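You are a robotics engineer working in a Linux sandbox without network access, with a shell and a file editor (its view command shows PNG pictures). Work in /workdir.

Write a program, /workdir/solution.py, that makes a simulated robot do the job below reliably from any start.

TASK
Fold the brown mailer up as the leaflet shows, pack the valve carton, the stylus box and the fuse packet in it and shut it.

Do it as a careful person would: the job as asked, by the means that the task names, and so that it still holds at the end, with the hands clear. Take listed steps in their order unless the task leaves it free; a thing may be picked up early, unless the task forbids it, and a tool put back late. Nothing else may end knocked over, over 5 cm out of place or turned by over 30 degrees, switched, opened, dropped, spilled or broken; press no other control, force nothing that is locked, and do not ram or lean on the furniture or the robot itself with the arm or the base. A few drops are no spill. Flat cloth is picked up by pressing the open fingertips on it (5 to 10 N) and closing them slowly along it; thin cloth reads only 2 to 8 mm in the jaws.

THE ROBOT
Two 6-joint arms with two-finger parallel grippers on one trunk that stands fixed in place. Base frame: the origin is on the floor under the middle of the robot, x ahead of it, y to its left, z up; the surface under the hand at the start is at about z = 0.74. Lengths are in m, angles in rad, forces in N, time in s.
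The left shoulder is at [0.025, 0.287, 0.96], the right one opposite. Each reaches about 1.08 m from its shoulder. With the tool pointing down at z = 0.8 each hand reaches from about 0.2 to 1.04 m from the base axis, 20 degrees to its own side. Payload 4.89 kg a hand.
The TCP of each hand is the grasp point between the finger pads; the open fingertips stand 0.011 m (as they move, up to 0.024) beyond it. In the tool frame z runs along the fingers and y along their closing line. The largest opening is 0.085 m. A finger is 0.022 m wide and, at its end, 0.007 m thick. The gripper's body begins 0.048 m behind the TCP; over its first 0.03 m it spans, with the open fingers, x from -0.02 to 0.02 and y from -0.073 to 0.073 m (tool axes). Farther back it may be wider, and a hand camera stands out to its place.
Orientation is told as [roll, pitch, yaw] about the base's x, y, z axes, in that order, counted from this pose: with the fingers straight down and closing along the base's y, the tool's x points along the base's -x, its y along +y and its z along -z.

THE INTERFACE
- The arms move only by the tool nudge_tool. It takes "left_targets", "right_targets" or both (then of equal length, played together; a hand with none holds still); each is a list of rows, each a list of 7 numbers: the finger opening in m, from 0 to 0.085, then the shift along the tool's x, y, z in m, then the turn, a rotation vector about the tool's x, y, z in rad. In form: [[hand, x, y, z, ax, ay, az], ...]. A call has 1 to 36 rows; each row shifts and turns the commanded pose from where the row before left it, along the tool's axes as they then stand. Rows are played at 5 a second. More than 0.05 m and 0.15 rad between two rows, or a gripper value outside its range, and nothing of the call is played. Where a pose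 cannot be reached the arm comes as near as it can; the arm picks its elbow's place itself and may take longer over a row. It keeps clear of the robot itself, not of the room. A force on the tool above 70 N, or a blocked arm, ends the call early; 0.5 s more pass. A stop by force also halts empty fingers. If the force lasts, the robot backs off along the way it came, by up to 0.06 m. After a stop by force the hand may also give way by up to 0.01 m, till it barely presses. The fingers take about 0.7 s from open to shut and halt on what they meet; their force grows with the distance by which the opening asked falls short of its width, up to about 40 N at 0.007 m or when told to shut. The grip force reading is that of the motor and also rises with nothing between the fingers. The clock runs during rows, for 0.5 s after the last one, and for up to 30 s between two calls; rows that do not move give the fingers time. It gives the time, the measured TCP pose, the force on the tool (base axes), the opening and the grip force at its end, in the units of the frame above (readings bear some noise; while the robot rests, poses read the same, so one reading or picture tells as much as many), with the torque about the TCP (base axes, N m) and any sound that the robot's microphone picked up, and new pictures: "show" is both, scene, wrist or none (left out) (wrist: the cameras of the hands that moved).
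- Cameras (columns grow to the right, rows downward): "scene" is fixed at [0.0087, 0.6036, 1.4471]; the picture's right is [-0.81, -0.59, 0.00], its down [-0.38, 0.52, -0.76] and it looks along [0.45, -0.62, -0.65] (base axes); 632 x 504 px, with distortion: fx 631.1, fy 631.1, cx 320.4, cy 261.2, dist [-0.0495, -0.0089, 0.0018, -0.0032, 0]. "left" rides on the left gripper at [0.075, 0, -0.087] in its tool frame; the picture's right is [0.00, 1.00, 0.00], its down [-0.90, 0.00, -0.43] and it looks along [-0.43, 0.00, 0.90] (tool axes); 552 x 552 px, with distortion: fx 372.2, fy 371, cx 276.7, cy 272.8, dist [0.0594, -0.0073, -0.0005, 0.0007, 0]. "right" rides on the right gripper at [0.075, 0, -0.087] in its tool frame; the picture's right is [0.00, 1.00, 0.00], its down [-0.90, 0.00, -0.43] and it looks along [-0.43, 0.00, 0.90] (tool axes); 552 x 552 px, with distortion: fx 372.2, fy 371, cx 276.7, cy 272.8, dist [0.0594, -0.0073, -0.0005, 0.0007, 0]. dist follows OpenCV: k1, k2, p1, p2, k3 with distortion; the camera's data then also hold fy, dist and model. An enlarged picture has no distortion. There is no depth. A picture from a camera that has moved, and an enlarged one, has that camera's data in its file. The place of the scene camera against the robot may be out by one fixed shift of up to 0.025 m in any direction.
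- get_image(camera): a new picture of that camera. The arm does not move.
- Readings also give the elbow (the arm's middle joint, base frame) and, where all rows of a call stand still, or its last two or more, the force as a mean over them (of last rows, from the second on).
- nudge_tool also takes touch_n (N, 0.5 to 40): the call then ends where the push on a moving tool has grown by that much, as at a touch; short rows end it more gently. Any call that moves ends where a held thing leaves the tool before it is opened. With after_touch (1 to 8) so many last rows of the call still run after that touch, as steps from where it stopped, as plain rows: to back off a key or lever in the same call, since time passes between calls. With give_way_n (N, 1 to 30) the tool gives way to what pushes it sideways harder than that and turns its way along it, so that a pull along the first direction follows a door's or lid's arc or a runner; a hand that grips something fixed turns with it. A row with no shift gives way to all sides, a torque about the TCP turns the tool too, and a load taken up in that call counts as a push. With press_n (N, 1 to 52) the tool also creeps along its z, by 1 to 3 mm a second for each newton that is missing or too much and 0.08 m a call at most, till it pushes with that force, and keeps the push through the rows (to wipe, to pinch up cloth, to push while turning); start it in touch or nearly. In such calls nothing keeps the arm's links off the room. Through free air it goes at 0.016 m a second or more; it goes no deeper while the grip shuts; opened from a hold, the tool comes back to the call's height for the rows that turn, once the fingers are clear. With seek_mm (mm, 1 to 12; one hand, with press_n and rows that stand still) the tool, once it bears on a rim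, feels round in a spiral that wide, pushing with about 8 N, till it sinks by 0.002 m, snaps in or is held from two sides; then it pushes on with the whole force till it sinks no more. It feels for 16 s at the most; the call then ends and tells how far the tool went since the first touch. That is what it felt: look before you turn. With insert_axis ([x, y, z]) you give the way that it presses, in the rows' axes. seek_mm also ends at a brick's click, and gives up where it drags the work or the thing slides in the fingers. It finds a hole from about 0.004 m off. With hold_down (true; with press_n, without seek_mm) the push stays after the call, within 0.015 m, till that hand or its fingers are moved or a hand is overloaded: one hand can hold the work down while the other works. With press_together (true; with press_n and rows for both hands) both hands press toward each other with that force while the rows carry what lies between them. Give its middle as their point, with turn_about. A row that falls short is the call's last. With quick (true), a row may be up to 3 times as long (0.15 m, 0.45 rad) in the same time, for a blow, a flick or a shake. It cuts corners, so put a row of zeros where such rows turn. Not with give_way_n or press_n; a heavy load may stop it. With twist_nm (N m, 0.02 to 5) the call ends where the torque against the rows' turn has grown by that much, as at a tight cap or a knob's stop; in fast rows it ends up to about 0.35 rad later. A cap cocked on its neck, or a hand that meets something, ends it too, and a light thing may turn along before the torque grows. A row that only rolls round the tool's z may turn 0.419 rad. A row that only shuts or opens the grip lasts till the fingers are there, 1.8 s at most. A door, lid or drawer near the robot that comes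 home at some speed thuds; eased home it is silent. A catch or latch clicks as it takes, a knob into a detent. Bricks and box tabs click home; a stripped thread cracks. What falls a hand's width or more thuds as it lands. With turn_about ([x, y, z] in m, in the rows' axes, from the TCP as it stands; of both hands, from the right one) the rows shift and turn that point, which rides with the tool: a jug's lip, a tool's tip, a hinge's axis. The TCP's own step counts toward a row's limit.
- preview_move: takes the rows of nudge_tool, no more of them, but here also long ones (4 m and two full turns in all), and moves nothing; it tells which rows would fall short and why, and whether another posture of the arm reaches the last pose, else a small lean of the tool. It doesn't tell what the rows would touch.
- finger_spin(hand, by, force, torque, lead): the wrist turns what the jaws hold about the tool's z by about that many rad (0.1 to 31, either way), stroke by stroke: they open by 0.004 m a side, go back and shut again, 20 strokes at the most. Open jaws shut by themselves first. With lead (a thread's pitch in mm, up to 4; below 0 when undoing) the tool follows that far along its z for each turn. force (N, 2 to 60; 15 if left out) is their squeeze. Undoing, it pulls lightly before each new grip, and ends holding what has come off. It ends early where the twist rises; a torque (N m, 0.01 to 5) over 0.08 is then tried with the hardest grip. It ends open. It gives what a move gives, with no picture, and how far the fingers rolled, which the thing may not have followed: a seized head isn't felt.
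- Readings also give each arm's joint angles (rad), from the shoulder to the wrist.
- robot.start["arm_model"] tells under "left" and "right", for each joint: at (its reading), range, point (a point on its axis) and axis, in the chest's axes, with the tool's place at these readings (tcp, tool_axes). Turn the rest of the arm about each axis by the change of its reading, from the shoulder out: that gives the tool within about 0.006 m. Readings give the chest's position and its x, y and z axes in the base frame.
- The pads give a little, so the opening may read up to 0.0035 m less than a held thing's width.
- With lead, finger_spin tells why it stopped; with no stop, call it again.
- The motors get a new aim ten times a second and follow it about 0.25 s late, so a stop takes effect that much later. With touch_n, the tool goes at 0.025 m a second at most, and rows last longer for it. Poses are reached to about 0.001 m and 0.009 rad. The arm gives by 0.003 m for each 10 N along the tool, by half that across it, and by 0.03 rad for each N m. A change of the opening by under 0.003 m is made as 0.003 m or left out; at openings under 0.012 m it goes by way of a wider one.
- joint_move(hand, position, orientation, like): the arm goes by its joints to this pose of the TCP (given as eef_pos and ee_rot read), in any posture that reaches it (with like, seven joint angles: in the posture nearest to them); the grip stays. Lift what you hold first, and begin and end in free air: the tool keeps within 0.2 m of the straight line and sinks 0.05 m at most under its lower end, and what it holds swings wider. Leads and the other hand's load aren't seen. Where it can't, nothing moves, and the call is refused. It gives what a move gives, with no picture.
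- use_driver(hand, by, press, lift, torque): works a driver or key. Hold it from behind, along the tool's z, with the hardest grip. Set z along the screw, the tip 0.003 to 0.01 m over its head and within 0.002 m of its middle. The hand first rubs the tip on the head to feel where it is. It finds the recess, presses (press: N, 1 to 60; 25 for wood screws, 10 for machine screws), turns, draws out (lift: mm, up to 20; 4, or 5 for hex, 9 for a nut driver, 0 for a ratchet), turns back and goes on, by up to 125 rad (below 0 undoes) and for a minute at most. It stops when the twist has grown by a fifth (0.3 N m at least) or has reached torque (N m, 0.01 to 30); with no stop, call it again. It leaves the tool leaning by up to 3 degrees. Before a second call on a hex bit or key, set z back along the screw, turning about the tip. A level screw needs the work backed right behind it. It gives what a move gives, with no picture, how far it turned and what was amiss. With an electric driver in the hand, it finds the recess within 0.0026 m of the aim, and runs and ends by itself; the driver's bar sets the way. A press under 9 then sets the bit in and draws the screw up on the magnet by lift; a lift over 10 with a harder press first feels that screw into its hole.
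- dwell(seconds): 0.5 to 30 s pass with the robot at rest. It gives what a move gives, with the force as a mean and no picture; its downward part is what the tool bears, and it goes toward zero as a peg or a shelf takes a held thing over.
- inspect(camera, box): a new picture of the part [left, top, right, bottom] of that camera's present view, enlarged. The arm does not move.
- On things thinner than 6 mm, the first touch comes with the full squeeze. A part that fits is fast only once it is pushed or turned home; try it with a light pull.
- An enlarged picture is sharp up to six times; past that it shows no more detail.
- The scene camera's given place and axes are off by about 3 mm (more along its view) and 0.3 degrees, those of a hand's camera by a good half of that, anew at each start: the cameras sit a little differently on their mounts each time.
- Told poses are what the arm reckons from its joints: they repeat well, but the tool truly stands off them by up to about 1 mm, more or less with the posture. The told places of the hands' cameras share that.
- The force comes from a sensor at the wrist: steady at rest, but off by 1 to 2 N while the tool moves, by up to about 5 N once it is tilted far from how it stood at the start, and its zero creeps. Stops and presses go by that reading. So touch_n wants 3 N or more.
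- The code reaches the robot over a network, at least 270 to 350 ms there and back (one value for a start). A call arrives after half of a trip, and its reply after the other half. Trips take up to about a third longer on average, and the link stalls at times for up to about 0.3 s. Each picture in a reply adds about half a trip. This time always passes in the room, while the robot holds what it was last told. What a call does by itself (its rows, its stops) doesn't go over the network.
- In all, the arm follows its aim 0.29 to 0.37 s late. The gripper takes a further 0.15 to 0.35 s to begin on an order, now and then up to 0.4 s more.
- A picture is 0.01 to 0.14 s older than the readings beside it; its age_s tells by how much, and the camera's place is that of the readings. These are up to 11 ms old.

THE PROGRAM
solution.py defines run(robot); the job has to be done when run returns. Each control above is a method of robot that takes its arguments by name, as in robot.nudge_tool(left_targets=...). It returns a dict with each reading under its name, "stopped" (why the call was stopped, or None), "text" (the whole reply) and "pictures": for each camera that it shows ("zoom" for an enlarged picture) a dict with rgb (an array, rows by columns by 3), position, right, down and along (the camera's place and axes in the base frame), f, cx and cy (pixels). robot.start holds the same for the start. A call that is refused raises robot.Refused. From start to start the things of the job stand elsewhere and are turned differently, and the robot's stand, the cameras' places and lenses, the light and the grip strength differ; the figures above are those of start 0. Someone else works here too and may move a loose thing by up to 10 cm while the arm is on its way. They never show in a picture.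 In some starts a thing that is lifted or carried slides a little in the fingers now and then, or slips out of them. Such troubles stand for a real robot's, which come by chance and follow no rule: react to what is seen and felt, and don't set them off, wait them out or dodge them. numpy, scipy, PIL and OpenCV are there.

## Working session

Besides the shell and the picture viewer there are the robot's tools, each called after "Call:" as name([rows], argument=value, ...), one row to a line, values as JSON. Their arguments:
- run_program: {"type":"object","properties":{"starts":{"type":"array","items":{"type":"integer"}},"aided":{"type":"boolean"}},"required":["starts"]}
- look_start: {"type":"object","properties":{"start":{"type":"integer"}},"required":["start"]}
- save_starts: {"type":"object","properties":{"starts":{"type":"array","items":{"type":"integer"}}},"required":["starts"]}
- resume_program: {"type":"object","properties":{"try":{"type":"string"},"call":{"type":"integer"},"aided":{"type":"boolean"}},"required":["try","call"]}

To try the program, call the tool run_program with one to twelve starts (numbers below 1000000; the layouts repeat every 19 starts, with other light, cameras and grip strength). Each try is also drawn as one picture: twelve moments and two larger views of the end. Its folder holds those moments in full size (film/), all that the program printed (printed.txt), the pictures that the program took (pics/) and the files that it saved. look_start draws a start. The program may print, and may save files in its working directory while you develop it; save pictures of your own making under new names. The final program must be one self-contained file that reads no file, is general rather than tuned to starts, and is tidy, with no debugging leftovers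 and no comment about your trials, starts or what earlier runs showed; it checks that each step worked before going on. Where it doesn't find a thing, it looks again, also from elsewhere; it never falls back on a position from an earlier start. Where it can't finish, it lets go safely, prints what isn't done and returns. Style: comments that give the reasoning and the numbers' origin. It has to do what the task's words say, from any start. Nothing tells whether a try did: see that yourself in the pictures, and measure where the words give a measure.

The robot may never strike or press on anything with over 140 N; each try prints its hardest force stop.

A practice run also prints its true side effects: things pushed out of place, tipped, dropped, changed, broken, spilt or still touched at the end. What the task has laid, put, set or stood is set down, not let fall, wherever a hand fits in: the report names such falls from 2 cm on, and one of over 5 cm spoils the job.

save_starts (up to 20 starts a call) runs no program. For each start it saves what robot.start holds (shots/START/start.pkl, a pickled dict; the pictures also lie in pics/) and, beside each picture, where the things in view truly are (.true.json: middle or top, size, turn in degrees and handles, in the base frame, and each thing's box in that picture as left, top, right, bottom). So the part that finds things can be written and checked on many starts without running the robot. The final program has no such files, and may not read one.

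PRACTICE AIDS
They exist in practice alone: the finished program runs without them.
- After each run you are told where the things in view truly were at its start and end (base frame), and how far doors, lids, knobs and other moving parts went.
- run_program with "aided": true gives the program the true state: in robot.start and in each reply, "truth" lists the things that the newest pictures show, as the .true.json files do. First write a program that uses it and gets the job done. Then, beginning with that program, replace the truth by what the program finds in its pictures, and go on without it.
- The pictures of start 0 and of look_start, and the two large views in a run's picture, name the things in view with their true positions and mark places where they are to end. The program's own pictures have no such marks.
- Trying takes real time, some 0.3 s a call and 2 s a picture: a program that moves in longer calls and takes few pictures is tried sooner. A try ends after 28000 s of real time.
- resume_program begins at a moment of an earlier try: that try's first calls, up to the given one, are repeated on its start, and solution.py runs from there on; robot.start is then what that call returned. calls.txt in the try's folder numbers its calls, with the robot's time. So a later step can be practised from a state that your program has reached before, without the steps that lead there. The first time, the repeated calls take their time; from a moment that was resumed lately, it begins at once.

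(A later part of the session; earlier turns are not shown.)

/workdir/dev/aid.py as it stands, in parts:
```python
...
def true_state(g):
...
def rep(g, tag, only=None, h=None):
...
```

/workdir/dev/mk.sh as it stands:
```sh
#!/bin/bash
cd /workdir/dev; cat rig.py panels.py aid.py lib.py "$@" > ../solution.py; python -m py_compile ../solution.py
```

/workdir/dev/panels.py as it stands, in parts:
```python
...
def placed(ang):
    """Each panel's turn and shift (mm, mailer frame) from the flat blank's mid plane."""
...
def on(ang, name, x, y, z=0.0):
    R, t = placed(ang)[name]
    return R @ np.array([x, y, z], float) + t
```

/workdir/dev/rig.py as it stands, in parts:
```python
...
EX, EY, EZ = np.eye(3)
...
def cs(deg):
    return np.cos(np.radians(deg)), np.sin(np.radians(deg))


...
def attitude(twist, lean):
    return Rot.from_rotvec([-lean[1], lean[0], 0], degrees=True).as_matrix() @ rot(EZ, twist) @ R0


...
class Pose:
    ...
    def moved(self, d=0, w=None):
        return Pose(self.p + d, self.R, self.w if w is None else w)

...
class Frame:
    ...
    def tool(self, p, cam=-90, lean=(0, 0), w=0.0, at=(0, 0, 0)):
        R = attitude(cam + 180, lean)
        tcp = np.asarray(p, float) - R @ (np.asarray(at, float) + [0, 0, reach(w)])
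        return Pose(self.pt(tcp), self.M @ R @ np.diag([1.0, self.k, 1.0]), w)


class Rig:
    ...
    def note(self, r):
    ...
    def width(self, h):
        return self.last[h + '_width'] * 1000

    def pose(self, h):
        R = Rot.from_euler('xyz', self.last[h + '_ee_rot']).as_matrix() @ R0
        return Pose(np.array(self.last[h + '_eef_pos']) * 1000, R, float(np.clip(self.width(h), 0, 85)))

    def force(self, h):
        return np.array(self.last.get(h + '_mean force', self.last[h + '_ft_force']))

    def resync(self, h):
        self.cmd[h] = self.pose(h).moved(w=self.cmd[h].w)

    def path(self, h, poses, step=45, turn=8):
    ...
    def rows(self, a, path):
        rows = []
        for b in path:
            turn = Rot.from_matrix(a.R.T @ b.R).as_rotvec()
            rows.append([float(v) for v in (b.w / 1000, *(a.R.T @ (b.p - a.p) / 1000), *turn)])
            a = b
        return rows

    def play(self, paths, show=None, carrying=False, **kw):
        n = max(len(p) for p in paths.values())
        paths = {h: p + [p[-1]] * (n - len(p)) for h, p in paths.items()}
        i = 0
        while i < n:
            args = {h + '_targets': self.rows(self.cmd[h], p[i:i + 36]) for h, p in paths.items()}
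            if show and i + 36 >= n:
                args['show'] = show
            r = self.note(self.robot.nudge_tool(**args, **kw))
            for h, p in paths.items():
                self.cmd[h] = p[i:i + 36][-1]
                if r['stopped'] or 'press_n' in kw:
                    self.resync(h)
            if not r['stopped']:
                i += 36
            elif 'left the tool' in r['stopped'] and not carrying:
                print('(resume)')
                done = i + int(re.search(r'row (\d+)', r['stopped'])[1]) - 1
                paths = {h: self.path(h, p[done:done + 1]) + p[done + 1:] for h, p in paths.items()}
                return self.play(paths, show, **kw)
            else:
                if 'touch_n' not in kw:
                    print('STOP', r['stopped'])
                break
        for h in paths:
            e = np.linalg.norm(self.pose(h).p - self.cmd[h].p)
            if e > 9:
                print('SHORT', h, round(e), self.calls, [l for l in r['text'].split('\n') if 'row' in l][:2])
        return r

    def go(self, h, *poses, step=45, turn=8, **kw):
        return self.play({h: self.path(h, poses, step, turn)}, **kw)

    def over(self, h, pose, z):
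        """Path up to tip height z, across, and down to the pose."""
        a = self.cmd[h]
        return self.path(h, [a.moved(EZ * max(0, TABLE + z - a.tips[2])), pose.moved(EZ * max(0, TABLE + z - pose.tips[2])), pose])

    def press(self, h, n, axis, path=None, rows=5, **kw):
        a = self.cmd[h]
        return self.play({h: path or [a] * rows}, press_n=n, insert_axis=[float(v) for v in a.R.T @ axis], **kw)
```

```bash
cd /workdir; cat > dev/lib.py <<'E'

TIP = np.array([(x, y, 0.0) for x in (-11, 11) for y in (-7, 7)] + [(x, y, -6.0) for x in (-8, 8) for y in (-12, 12)])


def state(g, k=1):
    F, ang = true_state(g)
    return F.side(k), ang


def let_go(g, h):
    g.resync(h)
    a = g.cmd[h]
    w = a.w + 10 * (a.w > 0)
    g.play({h: [a.moved(w=w), a.moved(EZ * 10, w=w), a.moved(EZ * 20, w=w), a.moved(EZ * 25, w=w), a.moved(EZ * 25, w=w)]})
    g.resync(h)


def hold(g, h, pose_at, z=150):
    g.play({h: g.over(h, pose_at(14), z) + [pose_at(10), pose_at(7), pose_at(4)]})
    g.press(h, 35, -EZ, rows=6, hold_down=True)


def against(S, P, n, cam, lean):
    """Shut fingertips bearing on the plane through P with outward normal n."""
    V = TIP @ attitude(cam + 180, lean).T
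    return S.tool(P - (V @ n).min() * n, cam, lean)


def find_table(g, h, at, z):
    a = at(8)
    g.play({h: g.over(h, a, z) + [a] * 2})
    g.go(h, at(-5), touch_n=4, step=2)
    return g.pose(h).p[2] - at(0).p[2] - 0.3


def prise(g, S, h, edge, n, cam, to, z=150, preload=6.0):
    """edge(deg): the edge's underside at this angle. n: outward normal."""
    n = np.array(n, float)
    y = attitude(cam + 180, (0, 0))[:, 1] @ n
    def at(t, out, dz):
        return S.tool(edge(t) + n * out + EZ * dz, cam, n[:2] * 3.5, 50, at=(0, 25 * np.sign(y), 0))
    dz = find_table(g, h, lambda z: at(0, 7, z), z)
    p = at(0, -preload, dz)
    g.go(h, at(0, 6, dz), p, p, step=4)
    f0 = g.force(h) @ S.M @ n
    g.play({h: [at(t, -preload, dz) for t in np.linspace(0, to, 8)[1:]]})
    f1 = g.force(h) @ S.M @ n
    rep(g, f'prise dz {dz:.1f} F {f0:.1f} {f1:.1f}')
    g.go(h, at(to, 35, dz).moved(w=60), step=10)
    rep(g, 'rest')


def back_wall(g):
    S, ang = state(g); h = S.near
    hold(g, S.far, lambda z: S.tool([10, 0, z], 180, (-25, 0), 50, at=(11, 0, 0)))
    def side(t, out, dz=0):
        E = on({'back wall': t, 'lid': min(10, t * 0.7)}, 'lid', 73, 222, -T / 2)
        return S.tool(E + EX * out + EZ * dz, -90, (np.interp(t, [0, 12, 50], [3.5, 12, 25]), 0), 50, at=(0, -25, 0))
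    dz = find_table(g, h, lambda z: side(0, 7, z), 150)
    p = side(0, -4.5, dz)
    g.go(h, side(0, 6, dz), p, p, step=4); rep(g, f'pre {dz:.1f}', h=h)
    g.go(h, *[side(u, -4.5 - min(u, 25) * 0.08, dz) for u in (2, 5, 9, 14, 20, 27, 34, 41, 48, 55, 62, 70)]); rep(g, 'S70', h=h)
    g.go(h, side(60, -5), side(50, -4), side(42, -3), side(36, 0), side(32, 10), side(32, 70), step=20); rep(g, 'rest')
    S, ang = state(g)
    let_go(g, S.far)
    hold(g, S.far, lambda z: S.tool([-172, 0, z], 180, (-15, 0), 50, at=(11, 0, 0)), 45)
    def push(t, lid=8, out=0):
        lam = np.interp(t, [40, 80, 120], [25, 5, 0])
        E = on({'back wall': t, 'lid': lid}, 'lid', 96, 200, -T / 2)
        c, s = cs(max(t + lid, 90 - lam))
        return S.tool(E - 20 * np.array([0, c, s]) + EY * out, 0, (0, lam), 50, at=(0, -25, 0))
    t = ang['back wall'] - 4
    g.go(h, push(t, 0, 20).moved(S.M @ [50, 0, 20]), push(t, 0, 20), push(t, 0, 0))
    g.go(h, *[push(u) for u in np.arange(t, 139, 7)[1:]], push(139), push(139), show='both'); rep(g, 'peak', h=h)
    g.go(h, *[push(u) for u in np.arange(132, 55, -8)], push(58).moved(S.M @ [70, 0, 0]), show='both'); rep(g, 'rest')


def front_wall(g):
    S, ang = state(g); h = S.near
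    let_go(g, S.far)
    hold(g, S.far, lambda z: S.tool([-55, 22, z], -90, (-35, -5), at=(0, 7, 0)), 45)
    edge = lambda t: on({'front wall': t}, 'front wall', -22, -109.7, -T / 2)
    g.go(h, S.tool([170, -100, 150], 0))
    prise(g, S, h, edge, -EY, 0, 45, 80)
    S, ang = state(g)
    def push(t, out=0):
        lean = (15, -np.interp(t, [30, 80, 120], [25, 10, 5]))
        R, p = placed({'front wall': t})['front wall']
        if t < 90 + lean[1]:
            up = -attitude(90, lean)[:, 2]
            P, n = on({'front wall': t}, 'front wall', -15, -109.7, -T / 2) - up * np.interp(t, [15, 40], [6, 12]), attitude(90, lean)[:, 0]
        else:
            P, n = on({'front wall': t}, 'front wall', -15, -97.7, -T / 2), -R[:, 2]
        return against(S, P - EY * out, n, -90, lean)
    t = ang['front wall']
    g.go(h, push(t, 20).moved(EZ * 30), push(t, 20), push(t, 0))
    last = t
    for to in (30, 60, 100, 140):
        g.go(h, *[push(u) for u in np.linspace(last, to, 7)[1:]], push(to)); rep(g, f'F{to}', h=h); last = to
    g.go(h, *[push(u) for u in np.arange(132, 55, -10)], push(60, 30), show='both'); rep(g, 'rest')


def ear(g, S, ang, end, peak=165):
    h = S.near
    name, wall = f'right {end} ear', f'{end} wall'
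    ky = 1 if end == 'back' else -1
    knots = [0, 25, 50, 90, 110, 166]
    cam, lx, ly = {'back': ([0, -30, -60, -60, -90, -90], [30, 30, 30, 30, 20, 20], [25, 15, 0, -5, -12, -15]),
                   'front': ([-90, -75, -60, -60, -90, -90], [30, 30, 30, 30, 35, 30], [-28, -22, 0, 0, 0, 5])}[end]
    def at(phi):
        a = {wall: ang[wall], name: phi}
        R, _ = placed(a)[name]
        f = lambda v: np.interp(phi, knots, v)
        return against(S, on(a, name, 85 + 34, ky * (51.5 + 15), -T / 2), -R[:, 2], f(cam), (f(lx), f(ly)))
    a = at(-15)
    g.play({h: g.over(h, a.moved(S.M @ [40, 0, 10]), 100) + [a.moved(S.M @ [20, 0, 3]), a]})
    last = -15
    for to in (50, 100, 140, peak):
        g.go(h, *[at(u) for u in np.linspace(last, to, 7)[1:]], at(to)); rep(g, f'{end}{to}', h=h); last = to
    g.go(h, *[at(u) for u in np.linspace(peak, 75, 9)[1:]], at(75).moved(S.M @ [35, 0, 0]), show='wrist'); rep(g, 'rest')
E
cat > dev/i1.py <<'E'

def run(robot):
    g = Rig(robot)
    F, _ = true_state(g)
    g.play({'left': g.path('left', [F.tool([-150, 50, 300], -90, (0, -20), 50)]), 'right': g.path('right', [F.tool([150, 50, 300], -90, (0, -20), 50)])}, show='both')
    rep(g, 'start')
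    back_wall(g)
    front_wall(g)
    for end in ('back', 'front'):
        S, ang = state(g)
        ear(g, S, ang, end)
E
dev/mk.sh i1.py
```

```text
(no output)
```

Call:
run_program(starts=[12], aided=true)

```text
start 12: the program ran to its end; ended at 124 s after 42 calls; force stops 0; side effects: spares box is still touched; picture: runs/023_start12/film.png
truly, at the start (base frame, m): brown mailer middle [0.411, -0.024, 0.741], turned -92.0 degrees; valve carton middle [0.623, 0.198, 0.752], turned 164.0 degrees; brown mailer inside top [0.415, -0.024, 0.743], turned -92.0 degrees; stylus box middle [0.527, -0.221, 0.749], turned -169.0 degrees; fuse packet middle [0.425, -0.3, 0.748], turned 42.0 degrees; brown mailer left back ear middle [0.494, 0.08, 0.741], turned to 0.0 degrees (shut 90.0, open 0.0); brown mailer left lid wing middle [0.575, 0.068, 0.741], turned to 0.0 degrees (shut 90.0, open 0.0); brown mailer left inner wall middle [0.418, 0.157, 0.741], turned to -0.0 degrees (shut 90.0, open 0.0); brown mailer left wall top middle [0.417, 0.125, 0.741], turned to -0.0 degrees (shut 90.0, open 0.0); brown mailer left outer wall middle [0.416, 0.093, 0.741], turned to -0.0 degrees (shut 90.0, open 0.0); brown mailer right inner wall middle [0.405, -0.206, 0.741], turned to -0.0 degrees (shut 90.0, open 0.0); brown mailer right lid wing middle [0.567, -0.128, 0.741], turned to 0.0 degrees (shut 90.0, open 0.0); brown mailer back wall middle [0.492, -0.027, 0.741], turned to -0.0 degrees (shut 90.0, open 0.0); brown mailer lid middle [0.571, -0.03, 0.741], turned to -0.0 degrees (shut 90.0, open 0.0); brown mailer right back ear middle [0.486, -0.135, 0.741], turned to 0.0 degrees (shut 90.0, open 0.0); brown mailer right wall top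 middle [0.406, -0.174, 0.741], turned to -0.0 degrees (shut 90.0, open 0.0)
truly, at the end (base frame, m): brown mailer middle [0.418, -0.017, 0.741], turned -87.0 degrees; valve carton middle [0.623, 0.198, 0.752], turned 164.0 degrees; brown mailer inside top [0.422, -0.017, 0.743], turned -87.0 degrees; stylus box middle [0.527, -0.221, 0.749], turned -169.0 degrees; fuse packet middle [0.425, -0.3, 0.748], turned 42.0 degrees; brown mailer left back ear middle [0.474, 0.094, 0.767], turned to -1.1 degrees (shut 90.0, open 0.0); brown mailer left outer wall middle [0.411, 0.1, 0.742], turned to 0.6 degrees (shut 90.0, open 0.0); brown mailer back wall middle [0.48, -0.013, 0.769], turned to 68.7 degrees (shut 90.0, open 0.0); brown mailer left wall top middle [0.41, 0.133, 0.742], turned to -0.5 degrees (shut 90.0, open 0.0); brown mailer left lid wing middle [0.503, 0.086, 0.842], turned to -0.0 degrees (shut 90.0, open 0.0); brown mailer left front ear middle [0.334, 0.086, 0.746], turned to 0.2 degrees (shut 90.0, open 0.0); brown mailer front wall middle [0.339, -0.021, 0.747], turned to 10.1 degrees (shut 90.0, open 0.0); brown mailer lid middle [0.509, -0.012, 0.842], turned to 0.4 degrees (shut 90.0, open 0.0); brown mailer left inner wall middle [0.408, 0.164, 0.742], turned to 0.4 degrees (shut 90.0, open 0.0); brown mailer right back ear middle [0.482, -0.12, 0.768], turned to 9.3 degrees (shut 90.0, open 0.0); brown mailer right lid wing middle [0.514, -0.11, 0.843], turned to 1.3 degrees (shut 90.0, open 0.0)
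truly, parts that move: brown mailer left back ear turns from 90 (shut) to 0 (open) degrees: 0 at the start, -1.9 to 0 on the way, -1.1 at the end; brown mailer left lid wing turns from 90 (shut) to 0 (open) degrees: 0 at the start, 0 to 0 on the way, -0 at the end; brown mailer left inner wall turns from 90 (shut) to 0 (open) degrees: -0 at the start, -0 to 1.3 on the way, 0.4 at the end; brown mailer left wall top turns from 90 (shut) to 0 (open) degrees: -0 at the start, -1.1 to -0 on the way, -0.5 at the end; brown mailer left outer wall turns from 90 (shut) to 0 (open) degrees: -0 at the start, -0.2 to 0.6 on the way, 0.6 at the end; brown mailer right inner wall turns from 90 (shut) to 0 (open) degrees: -0 at the start, -0 to -0 on the way, 0 at the end; brown mailer right lid wing turns from 90 (shut) to 0 (open) degrees: 0 at the start, 0 to 1.8 on the way, 1.3 at the end; brown mailer back wall turns from 90 (shut) to 0 (open) degrees: -0 at the start, -0 to 68.8 on the way, 68.7 at the end
[1] start: 
[6] pre -0.4:  F[7 2 2]
[7] S70: b=69 lid=8 tuck=-3 | d -0.4,0.4,0.8 F[ 6  1 -1]
(resume)
[9] rest: b=26
SHORT left 14 10 []
[14] peak: Lbe=-2 Rlidw=2 lid=11 F[-1  2  2]
[15] rest: 
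SHORT left 13 16 []
[23] prise dz -0.2 F 10.4 -0.0: b=68 f=10 | d -0.3,1.4,-0.1
[24] rest: b=68 f=10
SHORT right 22 25 ["right hand out of reach, approached as far as the arm can: row 13 (row 13: the arm would meet the robot's body; short by 0.007 m and 0.0 rad)"]
SHORT right 22 26 []
[26] F30: b=68 f=10 F[ 1  0 -1]
SHORT right 22 27 []
[27] F60: b=68 f=10 F[ 0  0 -1]
SHORT right 22 28 []
[28] F100: b=68 f=10 F[0 0 0]
SHORT right 22 29 []
[29] F140: b=68 f=10 F[0 0 0]
SHORT right 21 30 []
[30] rest: b=68 f=10
SHORT right 24 31 []
SHORT right 21 32 []
[32] back50: Rbe=9 b=69 | d -9.2,2.9,5.0 F[0 1 0]
SHORT right 22 33 []
[33] back100: Rbe=9 b=69 F[1 0 0]
SHORT right 21 34 []
[34] back140: Rbe=9 b=69 F[0 0 0]
SHORT right 21 35 []
[35] back165: Rbe=9 b=69 F[0 0 0]
SHORT right 21 36 []
[36] rest: Rbe=9 b=69
SHORT right 132 37 ["right hand out of reach, approached as far as the arm can: row 6 (row 6: the arm would meet the robot's body; short by 0.018 m and 0.105 rad)"]
SHORT right 130 38 []
[38] front50: Rbe=9 b=69 f=10 F[0 0 0]
SHORT right 127 39 []
[39] front100: Rbe=9 b=69 f=10 F[0 0 0]
SHORT right 125 40 []
[40] front140: b=69 f=10 F[0 1 0]
SHORT right 125 41 []
[41] front165: b=69 f=10 F[0 0 0]
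SHORT right 132 42 []
[42] rest: Rbe=9 b=69 f=10
```

```bash
cd /workdir; cat > dev/p1.py <<'E'

def run(robot):
    g = Rig(robot)
    h = 'right'
    first = True
    for tw, lean in ((0, (0, 0)), (90, (0, 0)), (0, (-15, 0)), (0, (-30, 0)), (0, (0, -25)), (0, (0, -45)), (90, (0, -45)), (0, (-20, -30)), (0, (25, 0)), (0, (0, -80))):
        out = []
        for y in (-300, -200, -100, 0, 100):
            R = attitude(tw, lean)
            path = [Pose(np.array([x, y, 760.]) - R[:, 2] * 24, R, 0) for x in range(480, 100, -15)]
            r = robot.preview_move(right_targets=g.rows(g.cmd[h], path))
            if first: print(r['text'][:600], list(r)); first = False
            m = re.search(r'row (\d+)', r['text'])
            out.append(480 - 15 * (int(m[1]) - 2) if m else 0)
        print(tw, lean, out)
E
dev/mk.sh p1.py
```

```text
(no output)
```

Call:
run_program(starts=[12])

```text
start 12: the program ran to its end; ended at 20 s after 50 calls; force stops 0; side effects: none; picture: runs/024_start12/film.png
truly, at the start (base frame, m): brown mailer middle [0.411, -0.024, 0.741], turned -92.0 degrees; valve carton middle [0.623, 0.198, 0.752], turned 164.0 degrees; brown mailer inside top [0.415, -0.024, 0.743], turned -92.0 degrees; stylus box middle [0.527, -0.221, 0.749], turned -169.0 degrees; fuse packet middle [0.425, -0.3, 0.748], turned 42.0 degrees; brown mailer left back ear middle [0.494, 0.08, 0.741], turned to 0.0 degrees (shut 90.0, open 0.0); brown mailer left lid wing middle [0.575, 0.068, 0.741], turned to 0.0 degrees (shut 90.0, open 0.0); brown mailer left inner wall middle [0.418, 0.157, 0.741], turned to -0.0 degrees (shut 90.0, open 0.0); brown mailer left wall top middle [0.417, 0.125, 0.741], turned to -0.0 degrees (shut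 90.0, open 0.0); brown mailer left outer wall middle [0.416, 0.093, 0.741], turned to -0.0 degrees (shut 90.0, open 0.0); brown mailer right inner wall middle [0.405, -0.206, 0.741], turned to -0.0 degrees (shut 90.0, open 0.0); brown mailer right lid wing middle [0.567, -0.128, 0.741], turned to 0.0 degrees (shut 90.0, open 0.0); brown mailer back wall middle [0.492, -0.027, 0.741], turned to -0.0 degrees (shut 90.0, open 0.0); brown mailer lid middle [0.571, -0.03, 0.741], turned to -0.0 degrees (shut 90.0, open 0.0); brown mailer right back ear middle [0.486, -0.135, 0.741], turned to 0.0 degrees (shut 90.0, open 0.0); brown mailer right wall top middle [0.406, -0.174, 0.741], turned to -0.0 degrees (shut 90.0, open 0.0)
truly, at the end (base frame, m): brown mailer middle [0.411, -0.024, 0.741], turned -92.0 degrees; valve carton middle [0.623, 0.198, 0.752], turned 164.0 degrees; brown mailer inside top [0.415, -0.024, 0.743], turned -92.0 degrees; stylus box middle [0.527, -0.221, 0.749], turned -169.0 degrees; fuse packet middle [0.425, -0.3, 0.748], turned 42.0 degrees; brown mailer left back ear middle [0.494, 0.08, 0.741], turned to 0.0 degrees (shut 90.0, open 0.0); brown mailer left lid wing middle [0.575, 0.068, 0.741], turned to 0.0 degrees (shut 90.0, open 0.0); brown mailer left inner wall middle [0.418, 0.157, 0.741], turned to -0.0 degrees (shut 90.0, open 0.0); brown mailer left wall top middle [0.417, 0.125, 0.741], turned to -0.0 degrees (shut 90.0, open 0.0); brown mailer left outer wall middle [0.416, 0.093, 0.741], turned to -0.0 degrees (shut 90.0, open 0.0); brown mailer right inner wall middle [0.405, -0.206, 0.741], turned to -0.0 degrees (shut 90.0, open 0.0); brown mailer right lid wing middle [0.567, -0.128, 0.741], turned to 0.0 degrees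 (shut 90.0, open 0.0); brown mailer back wall middle [0.492, -0.027, 0.741], turned to -0.0 degrees (shut 90.0, open 0.0); brown mailer lid middle [0.571, -0.03, 0.741], turned to -0.0 degrees (shut 90.0, open 0.0); brown mailer right back ear middle [0.486, -0.135, 0.741], turned to 0.0 degrees (shut 90.0, open 0.0); brown mailer right wall top middle [0.406, -0.174, 0.741], turned to -0.0 degrees (shut 90.0, open 0.0)
truly, parts that move: brown mailer left back ear turns from 90 (shut) to 0 (open) degrees: 0 at the start, 0 to 0 on the way, 0 at the end; brown mailer left lid wing turns from 90 (shut) to 0 (open) degrees: 0 at the start, 0 to 0 on the way, 0 at the end; brown mailer left inner wall turns from 90 (shut) to 0 (open) degrees: -0 at the start, -0 to -0 on the way, -0 at the end; brown mailer left wall top turns from 90 (shut) to 0 (open) degrees: -0 at the start, -0 to -0 on the way, -0 at the end; brown mailer left outer wall turns from 90 (shut) to 0 (open) degrees: -0 at the start, -0 to -0 on the way, -0 at the end; brown mailer right inner wall turns from 90 (shut) to 0 (open) degrees: -0 at the start, -0 to -0 on the way, -0 at the end; brown mailer right lid wing turns from 90 (shut) to 0 (open) degrees: 0 at the start, 0 to 0 on the way, 0 at the end; brown mailer back wall turns from 90 (shut) to 0 (open) degrees: -0 at the start, -0 to -0 on the way, -0 at the end
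right hand would fall short: row 14, 15, 16, 17, 18, 19, 20, 21, 22, 23, 24, 25, 26 (row 14: the arm would meet the robot's body; short by 0.016 m and 0.0 rad; no clear posture reaches the last pose from here) ['stopped', 'text', 'right hand would fall short', 'pictures']
0 (0, 0) [300, 225, 180, 180, 180]
90 (0, 0) [300, 225, 225, 225, 225]
0 (-15, 0) [390, 300, 195, 195, 195]
0 (-30, 0) [435, 360, 210, 210, 210]
0 (0, -25) [330, 315, 255, 180, 180]
0 (0, -45) [315, 345, 315, 195, 180]
90 (0, -45) [315, 345, 315, 240, 240]
0 (-20, -30) [435, 420, 345, 210, 210]
0 (25, 0) [180, 180, 180, 180, 480]
0 (0, -80) [270, 270, 300, 315, 270]
```

```bash
cd /workdir; python - <<'E'
s=open('dev/rig.py').read()
s=s.replace("if r['stopped'] or 'press_n' in kw:","if r['stopped'] or 'press_n' in kw or h + ' hand out of reach' in r['text']:\n                    if 'out of reach' in r['text']: print('REACH', self.calls, h, re.findall(r'\\(row.*', r['text'])[:1])")
open('dev/rig.py','w').write(s)
s=open('dev/lib.py').read()
i=s.index("def prise("); j=s.index("def back_wall")
s=s[:i]+'''def drag(g, h, F, to, grab=(0, 0), z=120):
    at = lambda F, z: F.tool([*grab, z], -90, (0, 0), 70)
    g.play({h: g.over(h, at(F, 12), z) + [at(F, 8), at(F, 4)]})
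    g.press(h, 20, -EZ, rows=4)
    dz = g.cmd[h].p[2] - at(F, 0).p[2]
    g.press(h, 20, -EZ, path=g.path(h, [at(to, dz)], 12, 4))
    let_go(g, h)


def prise(g, S, h, edge, n, cam, to, z=150, preload=5.0, hinge=None):
    """edge(deg): the edge's underside at this angle. n: outward normal."""
    n = np.array(n, float)
    def at(t, out, dz, pre=0):
        E = edge(t)
        c, s = cs(t)
        return against(S, E + n * out + EZ * dz - pre * (n * c + EZ * s), n, cam, (0, 0))
    dz = find_table(g, h, lambda z: at(0, 7, z), z)
    p = at(0, 0, dz, preload)
    g.go(h, at(0, 6, dz), p, p, step=4)
    f0 = g.force(h) @ S.M @ n
    g.play({h: [at(t, 0, dz, preload + t / 30) for t in np.linspace(0, to, 9)[1:]]})
    f1 = g.force(h) @ S.M
    rep(g, f'prise dz {dz:.1f} F {f0:.1f} {np.round(f1, 1)}')
    g.go(h, at(to, 10, dz + 10), at(to, 40, dz + 5), step=10)
    rep(g, 'rest')


'''+s[j:]
s=s.replace("""    return S.tool(P - (V @ n).min() * n, cam, lean)""","""    return S.tool(P - (V[:4 if abs(attitude(cam + 180, lean)[:, 0] @ n) > 0.95 else 8] @ n).min() * n, cam, lean)""")
s=s.replace("""    let_go(g, S.far)
    hold(g, S.far, lambda z: S.tool([-55, 22, z], -90, (-35, -5), at=(0, 7, 0)), 45)
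""","""    hold(g, S.far, lambda z: S.tool([-55, 15, z], -90, (-35, -5), at=(0, 7, 0)), 45)
""")
s=s.replace("S.tool([170, -100, 150], 0)","S.tool([170, -100, 150], -90)").replace("prise(g, S, h, edge, -EY, 0, 45, 80)","prise(g, S, h, edge, -EY, -90, 55, 80)")
s=s.replace("np.interp(t, [30, 80, 120], [25, 10, 5])","np.interp(t, [30, 80, 120], [15, 8, 5])").replace("[15, 40], [6, 12]","[15, 30], [8, 14]").replace("(30, 60, 100, 140)","(45, 70, 100, 142)").replace("-15, -109.7","-22, -109.7").replace("-15, -97.7","-22, -95.7")
s=s.replace("[25, 15, 0, -5, -12, -15]","[15, 10, 0, -5, -12, -15]").replace("[30, 30, 30, 30, 20, 20]","[38, 35, 30, 30, 20, 20]")
s=s.replace("[30, 30, 30, 30, 35, 30], [-28, -22, 0, 0, 0, 5]","[40, 35, 30, 30, 35, 30], [-15, -12, 0, 0, 0, 5]")
s+='''

def side(g, k=1):
    S, ang = state(g, k); h = S.near
    def edge(t):
        return on({'right wall top': t / 2, 'right inner wall': t / 2}, 'right inner wall', 209, 26, -T / 2)
    prise(g, S, h, edge, EX, 0, 65, 100, 3.0)
    S, ang = state(g, k)
    sd = ('right', 'left')[k < 0]
    E = on({n.replace(sd, 'right'): v for n, v in ang.items() if sd in n}, 'right inner wall', 209, 0, -T / 2)
    def at(x, z, lean, w):
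        return S.tool([x, 0, z], -90, (lean, 0), w, at=(0, w / 2, 0))
    g.go(h, at(E[0] + 30, 60, 0, 56), at(E[0] + 30, 5, 0, 56), at(E[0] + 14, 5, 0, 56), show='both')
    for wp in ((E[0] + 7, 14, 0, 56), (202, 36, 0, 56), (180, 62, 5, 56), (147, 83, 10, 56), (110, 96, 15, 56), (80, 102, 15, 56), (60, 92, 15, 56), (46, 76, 15, 56), (42, 60, 12, 52), (42, 44, 6, 50), (42, 28, 0, 50),
               (52, 25, 0, 39), (62, 22, 0, 28), (72, 22, 0, 18), (80, 22, 0, 9), (85, 22, 0, 0)):
        p = at(*wp)
        g.go(h, p, p, step=8); rep(g, str(np.round(wp).astype(int)) + f' w{g.width(h):.0f}' + (' SOUND' + str(re.findall(r'sound.*', g.last['text'])) if 'sound' in g.last['text'] else ''), h=h)
    g.go(h, at(70, 22, 0, 30), at(70, 22, 0, 30), at(70, 22, 0, 30), at(70, 120, 0, 30), show='both'); rep(g, 'rest')
'''
open('dev/lib.py','w').write(s)
E
cat > dev/i2.py <<'E'

def run(robot):
    g = Rig(robot)
    F, _ = true_state(g)
    g.play({'left': g.path('left', [F.tool([-150, 50, 300], -90, (0, -20), 50)]), 'right': g.path('right', [F.tool([150, 50, 300], -90, (0, -20), 50)])}, show='both')
    rep(g, 'start')
    back_wall(g)
    let_go(g, 'left')
    F, _ = true_state(g)
    drag(g, 'left', F, Frame(500, 0, -90), (0, -10), 80); F, _ = true_state(g); print('dragged', np.round(F.o), round(F.yaw, 1))
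    g.go('right', F.tool([200, 0, 200]), show='both')
    front_wall(g)
    for end in ('back', 'front'):
        S, ang = state(g)
        ear(g, S, ang, end)
E
dev/mk.sh i2.py
```

```text
(no output)
```

Call:
run_program(starts=[2], aided=true)

```text
start 2: the program ran to its end; ended at 133 s after 46 calls; force stops 0; side effects: spares box is still touched; picture: runs/025_start2/film.png
truly, at the start (base frame, m): brown mailer middle [0.479, -0.013, 0.741], turned -82.0 degrees; valve carton middle [0.555, 0.313, 0.752], turned 87.0 degrees; brown mailer inside top [0.483, -0.012, 0.743], turned -82.0 degrees; stylus box middle [0.491, -0.282, 0.749], turned 95.0 degrees; fuse packet middle [0.405, -0.304, 0.748], turned -67.0 degrees; brown mailer right inner wall middle [0.506, -0.192, 0.741], turned to -0.0 degrees (shut 90.0, open 0.0); brown mailer right wall top middle [0.502, -0.161, 0.741], turned to -0.0 degrees (shut 90.0, open 0.0); brown mailer right back ear middle [0.573, -0.107, 0.741], turned to 0.0 degrees (shut 90.0, open 0.0); brown mailer right lid wing middle [0.652, -0.086, 0.741], turned to 0.0 degrees (shut 90.0, open 0.0); brown mailer right outer wall middle [0.497, -0.129, 0.741], turned to -0.0 degrees (shut 90.0, open 0.0); brown mailer left inner wall middle [0.453, 0.167, 0.741], turned to -0.0 degrees (shut 90.0, open 0.0); brown mailer left wall top middle [0.457, 0.136, 0.741], turned to -0.0 degrees (shut 90.0, open 0.0); brown mailer left back ear middle [0.542, 0.105, 0.741], turned to 0.0 degrees (shut 90.0, open 0.0); brown mailer left outer wall middle [0.462, 0.104, 0.741], turned to -0.0 degrees (shut 90.0, open 0.0); brown mailer left lid wing middle [0.623, 0.108, 0.741], turned to 0.0 degrees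 (shut 90.0, open 0.0); brown mailer left front ear middle [0.385, 0.082, 0.741], turned to -0.0 degrees (shut 90.0, open 0.0)
truly, at the end (base frame, m): brown mailer middle [0.499, -0.004, 0.741], turned -84.0 degrees; valve carton middle [0.555, 0.313, 0.752], turned 87.0 degrees; brown mailer inside top [0.503, -0.003, 0.743], turned -84.0 degrees; fuse packet middle [0.405, -0.304, 0.748], turned -67.0 degrees; brown mailer right wall top middle [0.514, -0.153, 0.742], turned to -0.1 degrees (shut 90.0, open 0.0); brown mailer right inner wall middle [0.517, -0.184, 0.742], turned to -0.0 degrees (shut 90.0, open 0.0); brown mailer left outer wall middle [0.488, 0.113, 0.742], turned to 0.2 degrees (shut 90.0, open 0.0); brown mailer right outer wall middle [0.51, -0.121, 0.742], turned to 0.1 degrees (shut 90.0, open 0.0); brown mailer right front ear middle [0.463, -0.095, 0.776], turned to 84.2 degrees (shut 90.0, open 0.0); brown mailer left back ear middle [0.555, 0.11, 0.765], turned to -1.2 degrees (shut 90.0, open 0.0); brown mailer back wall middle [0.566, 0.003, 0.766], turned to 58.0 degrees (shut 90.0, open 0.0); brown mailer left front ear middle [0.424, 0.097, 0.766], turned to -0.8 degrees (shut 90.0, open 0.0); brown mailer left wall top middle [0.485, 0.146, 0.742], turned to -0.7 degrees (shut 90.0, open 0.0); brown mailer front wall middle [0.434, -0.01, 0.767], turned to 61.8 degrees (shut 90.0, open 0.0); brown mailer right back ear middle [0.554, -0.086, 0.777], turned to 83.9 degrees (shut 90.0, open 0.0); brown mailer left inner wall middle [0.482, 0.177, 0.742], turned to 0.6 degrees (shut 90.0, open 0.0)
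truly, parts that move: brown mailer right inner wall turns from 90 (shut) to 0 (open) degrees: -0 at the start, -0 to -0 on the way, -0 at the end; brown mailer right wall top turns from 90 (shut) to 0 (open) degrees: -0 at the start, -0.1 to -0 on the way, -0.1 at the end; brown mailer right back ear turns from 90 (shut) to 0 (open) degrees: 0 at the start, -1.7 to 159.4 on the way, 83.9 at the end; brown mailer right lid wing turns from 90 (shut) to 0 (open) degrees: 0 at the start, 0 to 2.8 on the way, 1.3 at the end; brown mailer right outer wall turns from 90 (shut) to 0 (open) degrees: -0 at the start, -0 to 0.4 on the way, 0.1 at the end; brown mailer left inner wall turns from 90 (shut) to 0 (open) degrees: -0 at the start, -0 to 1.3 on the way, 0.6 at the end; brown mailer left wall top turns from 90 (shut) to 0 (open) degrees: -0 at the start, -1.1 to -0 on the way, -0.7 at the end; brown mailer left back ear turns from 90 (shut) to 0 (open) degrees: 0 at the start, -1.7 to 0 on the way, -1.2 at the end
[1] start: 
[6] pre 0.3:  F[6 0 2]
[7] S70: b=67 lid=10 | d -0.1,0.5,0.4 F[ 4  2 -2]
[8] rest: b=24
SHORT left 15 9 []
[13] peak: Lbe=-2 Rbe=-2 Rlidw=3 lid=11 F[0 1 2]
[14] rest: 
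SHORT left 13 15 []
dragged [497.  -3. 740.] -84.8
[27] prise dz -0.2 F 10.9 [  3.3 -14.1  10.2]: b=65 f=51 | d -5.7,19.8,-3.5
[28] rest: b=65 f=22
[30] F45: b=65 f=42 F[-1 -5 -1]
[31] F70: b=65 f=68 F[ 0 -4  0]
[32] F100: b=65 f=97 F[-1 -4 -1]
[33] F142: Lfe=-5 Rfe=-5 b=65 f=138 F[-2 -6  2]
[34] rest: b=65 f=71
[36] back50: Rbe=49 b=69 f=71 F[-1  2 -1]
[37] back100: Rbe=97 b=69 f=71 F[-1  1 -1]
[38] back140: Rbe=136 b=64 f=71 F[-1  0  0]
[39] back165: Rbe=159 b=58 f=71 F[-2  0  0]
[40] rest: Rbe=84 b=58 f=71
[42] front50: Rbe=84 Rfe=46 b=58 f=75 F[-1 -1 -1]
[43] front100: Rbe=84 Rfe=98 b=58 f=74 F[-1  0  0]
[44] front140: Rbe=84 Rfe=137 b=58 f=69 F[-1  2  0]
[45] front165: Rbe=84 Rfe=160 b=58 f=62 F[-1  2 -1]
[46] rest: Rbe=84 Rfe=84 b=58 f=62
```

```bash
cd /workdir; cat >> dev/lib.py <<'E'


def crease_wall(g, S, ang, end, peaks):
    h = S.near
    ky = 1 if end == 'back' else -1
    name = end + ' wall'
    def at(t, out=0):
        R, _ = placed({name: t})[name]
        lean = (np.interp(t, [120, 160], [48, 35]), ky * np.interp(t, [50, 80, 110], [38, 18, 0]))
        return against(S, on({name: t}, name, 58, ky * 98, -T / 2 - out), -R[:, 2], -90, lean)
    t = ang[name]
    a = at(t, 10)
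    g.play({h: g.over(h, a.moved(S.M @ [110, 0, 20]), 100) + g.path(h, []) })
    g.go(h, a, step=25)
    for to in peaks:
        g.go(h, *[at(u) for u in np.arange(t, to, 7)], at(to), at(to), at(to)); rep(g, f'{end}{to}', h=h); t = to
    g.go(h, *[at(u) for u in np.arange(t, 65, -8)], at(65).moved(S.M @ [110, 0, 20]), show='both'); rep(g, 'rest')
E
cat > dev/i3.py <<'E'

def run(robot):
    g = Rig(robot)
    g.note(robot.get_image(camera='right'))
    S, ang = state(g)
    ang['back wall'] = 65
    g.cmd['left'].w = 50
    g.go('right', S.tool([190, 110, 130], -90, (30, 10)), show='both'); rep(g, 'start')
    crease_wall(g, S, ang, 'back', (120, 140, 150, 156, 162, 168))
E
dev/mk.sh i3.py
```

```text
(no output)
```

Call:
resume_program(try="025_start2", call=14, aided=true)

```text
start 2: the program ran to its end; ended at 72 s after 11 calls; force stops 0; side effects: spares box left inner is still touched; picture: runs/026_start2/film.png
truly, at the start (base frame, m): brown mailer middle [0.479, -0.013, 0.741], turned -82.0 degrees; valve carton middle [0.555, 0.313, 0.752], turned 87.0 degrees; brown mailer inside top [0.483, -0.012, 0.743], turned -82.0 degrees; stylus box middle [0.491, -0.282, 0.749], turned 95.0 degrees; fuse packet middle [0.405, -0.304, 0.748], turned -67.0 degrees; brown mailer right inner wall middle [0.506, -0.192, 0.741], turned to -0.0 degrees (shut 90.0, open 0.0); brown mailer right wall top middle [0.502, -0.161, 0.741], turned to -0.0 degrees (shut 90.0, open 0.0); brown mailer right back ear middle [0.573, -0.107, 0.741], turned to 0.0 degrees (shut 90.0, open 0.0); brown mailer right lid wing middle [0.652, -0.086, 0.741], turned to 0.0 degrees (shut 90.0, open 0.0); brown mailer right outer wall middle [0.497,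 -0.129, 0.741], turned to -0.0 degrees (shut 90.0, open 0.0); brown mailer left inner wall middle [0.453, 0.167, 0.741], turned to -0.0 degrees (shut 90.0, open 0.0); brown mailer left wall top middle [0.457, 0.136, 0.741], turned to -0.0 degrees (shut 90.0, open 0.0); brown mailer left back ear middle [0.542, 0.105, 0.741], turned to 0.0 degrees (shut 90.0, open 0.0); brown mailer left outer wall middle [0.462, 0.104, 0.741], turned to -0.0 degrees (shut 90.0, open 0.0); brown mailer left lid wing middle [0.623, 0.108, 0.741], turned to 0.0 degrees (shut 90.0, open 0.0); brown mailer left front ear middle [0.385, 0.082, 0.741], turned to -0.0 degrees (shut 90.0, open 0.0)
truly, at the end (base frame, m): brown mailer middle [0.478, -0.013, 0.742], turned -82.0 degrees; valve carton middle [0.555, 0.313, 0.752], turned 87.0 degrees; brown mailer inside top [0.482, -0.013, 0.743], turned -82.0 degrees; stylus box middle [0.491, -0.282, 0.749], turned 95.0 degrees; fuse packet middle [0.405, -0.304, 0.748], turned -67.0 degrees; brown mailer left inner wall middle [0.452, 0.166, 0.741], turned to 1.2 degrees (shut 90.0, open 0.0); brown mailer left wall top middle [0.456, 0.135, 0.741], turned to -1.0 degrees (shut 90.0, open 0.0); brown mailer left outer wall middle [0.461, 0.103, 0.742], turned to -0.0 degrees (shut 90.0, open 0.0); brown mailer left back ear middle [0.523, 0.1, 0.769], turned to -22.1 degrees (shut 90.0, open 0.0); brown mailer right back ear middle [0.554, -0.109, 0.769], turned to -22.1 degrees (shut 90.0, open 0.0); brown mailer right lid wing middle [0.545, -0.102, 0.85], turned to 1.4 degrees (shut 90.0, open 0.0); brown mailer left front ear middle [0.384, 0.081, 0.742], turned to 0.3 degrees (shut 90.0, open 0.0); brown mailer right inner wall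 middle [0.505, -0.192, 0.743], turned to 0.0 degrees (shut 90.0, open 0.0); brown mailer left lid wing middle [0.516, 0.092, 0.85], turned to -0.0 degrees (shut 90.0, open 0.0); brown mailer right wall top middle [0.5, -0.161, 0.742], turned to 0.0 degrees (shut 90.0, open 0.0); brown mailer right outer wall middle [0.496, -0.129, 0.742], turned to 0.7 degrees (shut 90.0, open 0.0)
truly, parts that move: brown mailer right inner wall turns from 90 (shut) to 0 (open) degrees: -0 at the start, -0 to -0 on the way, 0 at the end; brown mailer right wall top turns from 90 (shut) to 0 (open) degrees: -0 at the start, -0 to -0 on the way, 0 at the end; brown mailer right back ear turns from 90 (shut) to 0 (open) degrees: 0 at the start, -47.3 to 0 on the way, -22.1 at the end; brown mailer right lid wing turns from 90 (shut) to 0 (open) degrees: 0 at the start, 0 to 2.8 on the way, 1.4 at the end; brown mailer right outer wall turns from 90 (shut) to 0 (open) degrees: -0 at the start, -0 to 0.7 on the way, 0.7 at the end; brown mailer left inner wall turns from 90 (shut) to 0 (open) degrees: -0 at the start, -0 to 1.3 on the way, 1.2 at the end; brown mailer left wall top turns from 90 (shut) to 0 (open) degrees: -0 at the start, -1.1 to -0 on the way, -1 at the end; brown mailer left back ear turns from 90 (shut) to 0 (open) degrees: 0 at the start, -47.3 to 0 on the way, -22.1 at the end
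[2] start: b=68
[5] back120: b=119 F[-2  4 -1]
[6] back140: Lbe=-3 Rbe=-3 b=137 F[-2  5  1]
[7] back150: Lbe=-10 Rbe=-10 b=142 F[-3  8 10]
[8] back156: Lbe=-20 Rbe=-20 b=146 F[-3 10 12]
[9] back162: Lbe=-30 Rbe=-30 b=150 F[-3 12 18]
SHORT right 9 10 []
[10] back168: Lbe=-47 Rbe=-47 b=155 F[-3 11 23]
[11] rest: Lbe=-22 Rbe=-22
```

```bash
cd /workdir; cat > dev/i4.py <<'E'

def run(robot):
    g = Rig(robot)
    g.cmd['left'].w = g.cmd['right'].w = 0
    g.note(robot.get_image(camera='right'))
    S, ang = state(g)
    g.go('right', S.tool([220, 0, 130], 0), show='wrist'); rep(g, 'start')
    side(g)
E
dev/mk.sh i4.py
```

```text
(no output)
```

Call:
resume_program(try="025_start2", call=46, aided=true)

```text
start 2: the program ran to its end; ended at 185 s after 25 calls; force stops 0; side effects: spares box is still touched; picture: runs/027_start2/film.png
truly, at the start (base frame, m): brown mailer middle [0.479, -0.013, 0.741], turned -82.0 degrees; valve carton middle [0.555, 0.313, 0.752], turned 87.0 degrees; brown mailer inside top [0.483, -0.012, 0.743], turned -82.0 degrees; stylus box middle [0.491, -0.282, 0.749], turned 95.0 degrees; fuse packet middle [0.405, -0.304, 0.748], turned -67.0 degrees; brown mailer right inner wall middle [0.506, -0.192, 0.741], turned to -0.0 degrees (shut 90.0, open 0.0); brown mailer right wall top middle [0.502, -0.161, 0.741], turned to -0.0 degrees (shut 90.0, open 0.0); brown mailer right back ear middle [0.573, -0.107, 0.741], turned to 0.0 degrees (shut 90.0, open 0.0); brown mailer right lid wing middle [0.652, -0.086, 0.741], turned to 0.0 degrees (shut 90.0, open 0.0); brown mailer right outer wall middle [0.497, -0.129, 0.741], turned to -0.0 degrees (shut 90.0, open 0.0); brown mailer left inner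 wall middle [0.453, 0.167, 0.741], turned to -0.0 degrees (shut 90.0, open 0.0); brown mailer left wall top middle [0.457, 0.136, 0.741], turned to -0.0 degrees (shut 90.0, open 0.0); brown mailer left back ear middle [0.542, 0.105, 0.741], turned to 0.0 degrees (shut 90.0, open 0.0); brown mailer left outer wall middle [0.462, 0.104, 0.741], turned to -0.0 degrees (shut 90.0, open 0.0); brown mailer left lid wing middle [0.623, 0.108, 0.741], turned to 0.0 degrees (shut 90.0, open 0.0); brown mailer left front ear middle [0.385, 0.082, 0.741], turned to -0.0 degrees (shut 90.0, open 0.0)
truly, at the end (base frame, m): brown mailer middle [0.499, -0.004, 0.741], turned -84.0 degrees; valve carton middle [0.555, 0.313, 0.752], turned 87.0 degrees; brown mailer inside top [0.503, -0.004, 0.743], turned -84.0 degrees; stylus box middle [0.491, -0.282, 0.749], turned 95.0 degrees; fuse packet middle [0.405, -0.304, 0.748], turned -67.0 degrees; brown mailer left outer wall middle [0.488, 0.113, 0.742], turned to 0.2 degrees (shut 90.0, open 0.0); brown mailer left back ear middle [0.554, 0.109, 0.765], turned to -1.1 degrees (shut 90.0, open 0.0); brown mailer right inner wall middle [0.51, -0.108, 0.81], turned to 72.1 degrees (shut 90.0, open 0.0); brown mailer back wall middle [0.565, 0.002, 0.767], turned to 61.0 degrees (shut 90.0, open 0.0); brown mailer left front ear middle [0.425, 0.097, 0.766], turned to -0.8 degrees (shut 90.0, open 0.0); brown mailer left wall top middle [0.485, 0.145, 0.742], turned to -0.7 degrees (shut 90.0, open 0.0); brown mailer front wall middle [0.435, -0.01, 0.767], turned to 62.2 degrees (shut 90.0, open 0.0); brown mailer right wall top middle [0.512, -0.13, 0.79], turned to 20.7 degrees (shut 90.0, open 0.0); brown mailer right lid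 wing middle [0.612, -0.092, 0.837], turned to 1.2 degrees (shut 90.0, open 0.0); brown mailer right front ear middle [0.463, -0.095, 0.776], turned to 83.8 degrees (shut 90.0, open 0.0); brown mailer right back ear middle [0.553, -0.087, 0.776], turned to 83.7 degrees (shut 90.0, open 0.0)
truly, parts that move: brown mailer right inner wall turns from 90 (shut) to 0 (open) degrees: -0 at the start, -0 to 126.8 on the way, 72.1 at the end; brown mailer right wall top turns from 90 (shut) to 0 (open) degrees: -0 at the start, -0.1 to 43.1 on the way, 20.7 at the end; brown mailer right back ear turns from 90 (shut) to 0 (open) degrees: 0 at the start, -1.2 to 159.4 on the way, 83.7 at the end; brown mailer right lid wing turns from 90 (shut) to 0 (open) degrees: 0 at the start, 0 to 1.5 on the way, 1.2 at the end; brown mailer right outer wall turns from 90 (shut) to 0 (open) degrees: -0 at the start, -0.1 to 92.4 on the way, 90.1 at the end; brown mailer left inner wall turns from 90 (shut) to 0 (open) degrees: -0 at the start, -0 to 1.3 on the way, 0.6 at the end; brown mailer left wall top turns from 90 (shut) to 0 (open) degrees: -0 at the start, -1.1 to -0 on the way, -0.7 at the end; brown mailer left back ear turns from 90 (shut) to 0 (open) degrees: 0 at the start, -1.3 to 0 on the way, -1.1 at the end
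[2] start: Rbe=84 Rfe=84 b=58 f=62
[6] prise dz -0.1 F 8.6 [ 5.3 -1.7  6.9]: Rbe=84 Rin=59 Rtop=8 b=58 f=62
[7] rest: Rbe=84 Rin=27 b=58 f=62
[9] [211  14   0  56] w57: Rin=38 b=58 f=62 F[ 5 -1  3]
[10] [202  36   0  56] w56: Rin=43 Rout=6 Rtop=6 b=58 f=62 F[1 0 0]
[11] [180  62   5  56] w56: Rin=51 Rout=14 Rtop=10 b=58 f=62 F[ 0  0 -1]
[12] [147  83  10  56] w56: Rbe=84 Rfe=84 Rin=58 Rout=29 Rtop=12 b=58 f=62 F[ 1 -1 -1]
[13] [110  96  15  56] w56: Rbe=84 Rfe=84 Rin=60 Rout=49 Rtop=12 b=58 f=62 F[1 1 0]
[14] [ 80 102  15  56] w56: Rbe=84 Rfe=84 Rin=54 Rout=70 Rtop=9 b=58 f=62 F[0 0 0]
[15] [60 92 15 56] w56: Rbe=84 Rfe=84 Rin=60 Rout=79 Rtop=11 b=58 f=62 F[0 0 0]
[16] [46 76 15 56] w57: Rbe=87 Rfe=87 Rin=72 Rout=85 Rtop=12 b=58 f=62 F[-1  1  1]
[17] [42 60 12 52] w53: Rbe=88 Rfe=88 Rin=89 Rout=87 Rtop=12 b=58 f=62 F[0 0 1]
[18] [42 44  6 50] w50: Rbe=89 Rfe=89 Rin=106 Rout=89 Rtop=11 b=58 f=62 F[0 0 1]
[19] [42 28  0 50] w50: Rbe=94 Rfe=94 Rin=119 Rout=92 Rtop=11 b=58 f=62 F[1 0 3]
[20] [52 25  0 39] w39: Rbe=89 Rfe=89 Rin=127 Rout=90 Rtop=12 b=58 f=62 F[-3  1  1]
[21] [62 22  0 28] w30: Rbe=90 Rfe=90 Rin=125 Rout=90 Rtop=24 b=59 f=62 F[-4  0  4]
[22] [72 22  0 18] w23: Rbe=90 Rfe=90 Rin=124 Rout=90 Rtop=35 b=60 f=62 F[-8  0  1]
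[23] [80 22  0  9] w19: Rbe=90 Rfe=90 Rin=123 Rout=90 Rtop=41 b=60 f=62 F[-11  -1   1]
[24] [85 22  0  0] w18: Rbe=90 Rfe=90 Rin=122 Rout=90 Rtop=43 b=61 f=62 F[-11  -2   1]
[25] rest: Rbe=84 Rfe=84 Rin=72 Rtop=21 b=61 f=62
```

```bash
cd /workdir; cat >> dev/lib.py <<'E'


def sound(g):
    return ''.join(' SOUND ' + l for l in g.last['text'].split('\n') if 'sound' in l.lower() or 'click' in l)


def side2(g, k=1):
    S, ang = state(g, k); h = S.near
    def lift(t, out, dz):
        b = min(7, t / 2)
        E = on({'right outer wall': t, 'right wall top': b, 'right inner wall': b}, 'right inner wall', 194, -47.2, -T / 2)
        return against(S, E - EY * out + EZ * dz, -EY, -90, (0, 0))
    dz = find_table(g, h, lambda z: lift(0, 7, z), 100)
    p = lift(0, -2.5, dz)
    g.go(h, lift(0, 6, dz), p, p, step=4); rep(g, f'pre {dz:.1f}', h=h)
    g.go(h, *[lift(u, -2.5 - min(u, 25) * 0.04, dz) for u in (2, 5, 9, 14, 20, 27, 34, 41, 48, 55, 60)]); rep(g, 'S60', h=h)
    g.go(h, lift(50, -3, 0), lift(42, -2, 0), lift(36, 0, 0), lift(32, 10, 0), lift(32, 30, 0), step=20); rep(g, 'rest')
    S, ang = state(g, k)
    sd = ('right', 'left')[k < 0]
    E = on({n.replace(sd, 'right'): v for n, v in ang.items() if sd in n}, 'right inner wall', 209, 0, -T / 2)
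    def at(x, z, lean, w):
        return S.tool([x, 0, z], -90, (lean, 0), w, at=(0, w / 2, 0))
    g.go(h, at(E[0] + 35, 70, 0, 56).moved(S.M @ [0, -70, 0]), at(E[0] + 35, E[2] - 20, 10, 56), at(E[0] + 14, E[2] - 20, 10, 56), show='both')
    for wp in ((168, 60, 15, 56), (138, 85, 15, 56), (100, 100, 15, 56), (75, 100, 15, 56), (60, 94, 15, 56), (48, 85, 15, 56), (40, 72, 15, 56), (38, 58, 12, 54), (40, 44, 6, 52), (42, 28, 0, 50),
               (52, 25, 0, 39), (62, 25, 0, 28), (72, 25, 0, 18), (80, 25, 0, 9), (85, 25, 0, 0), (85, 18, 0, 0)):
        p = at(*wp)
        g.go(h, p, p, step=8); rep(g, str(np.round(wp).astype(int)) + f' w{g.width(h):.0f}' + sound(g), 'Rout Rtop Rin Rbe Rfe b f', h=h)
    g.go(h, at(70, 18, 0, 30), at(70, 18, 0, 30), at(70, 18, 0, 30), at(70, 120, 0, 30), show='both'); rep(g, 'rest')
E
sed -i 's/    side(g)/    side2(g)/' dev/i4.py; dev/mk.sh i4.py
```

```text
(no output)
```

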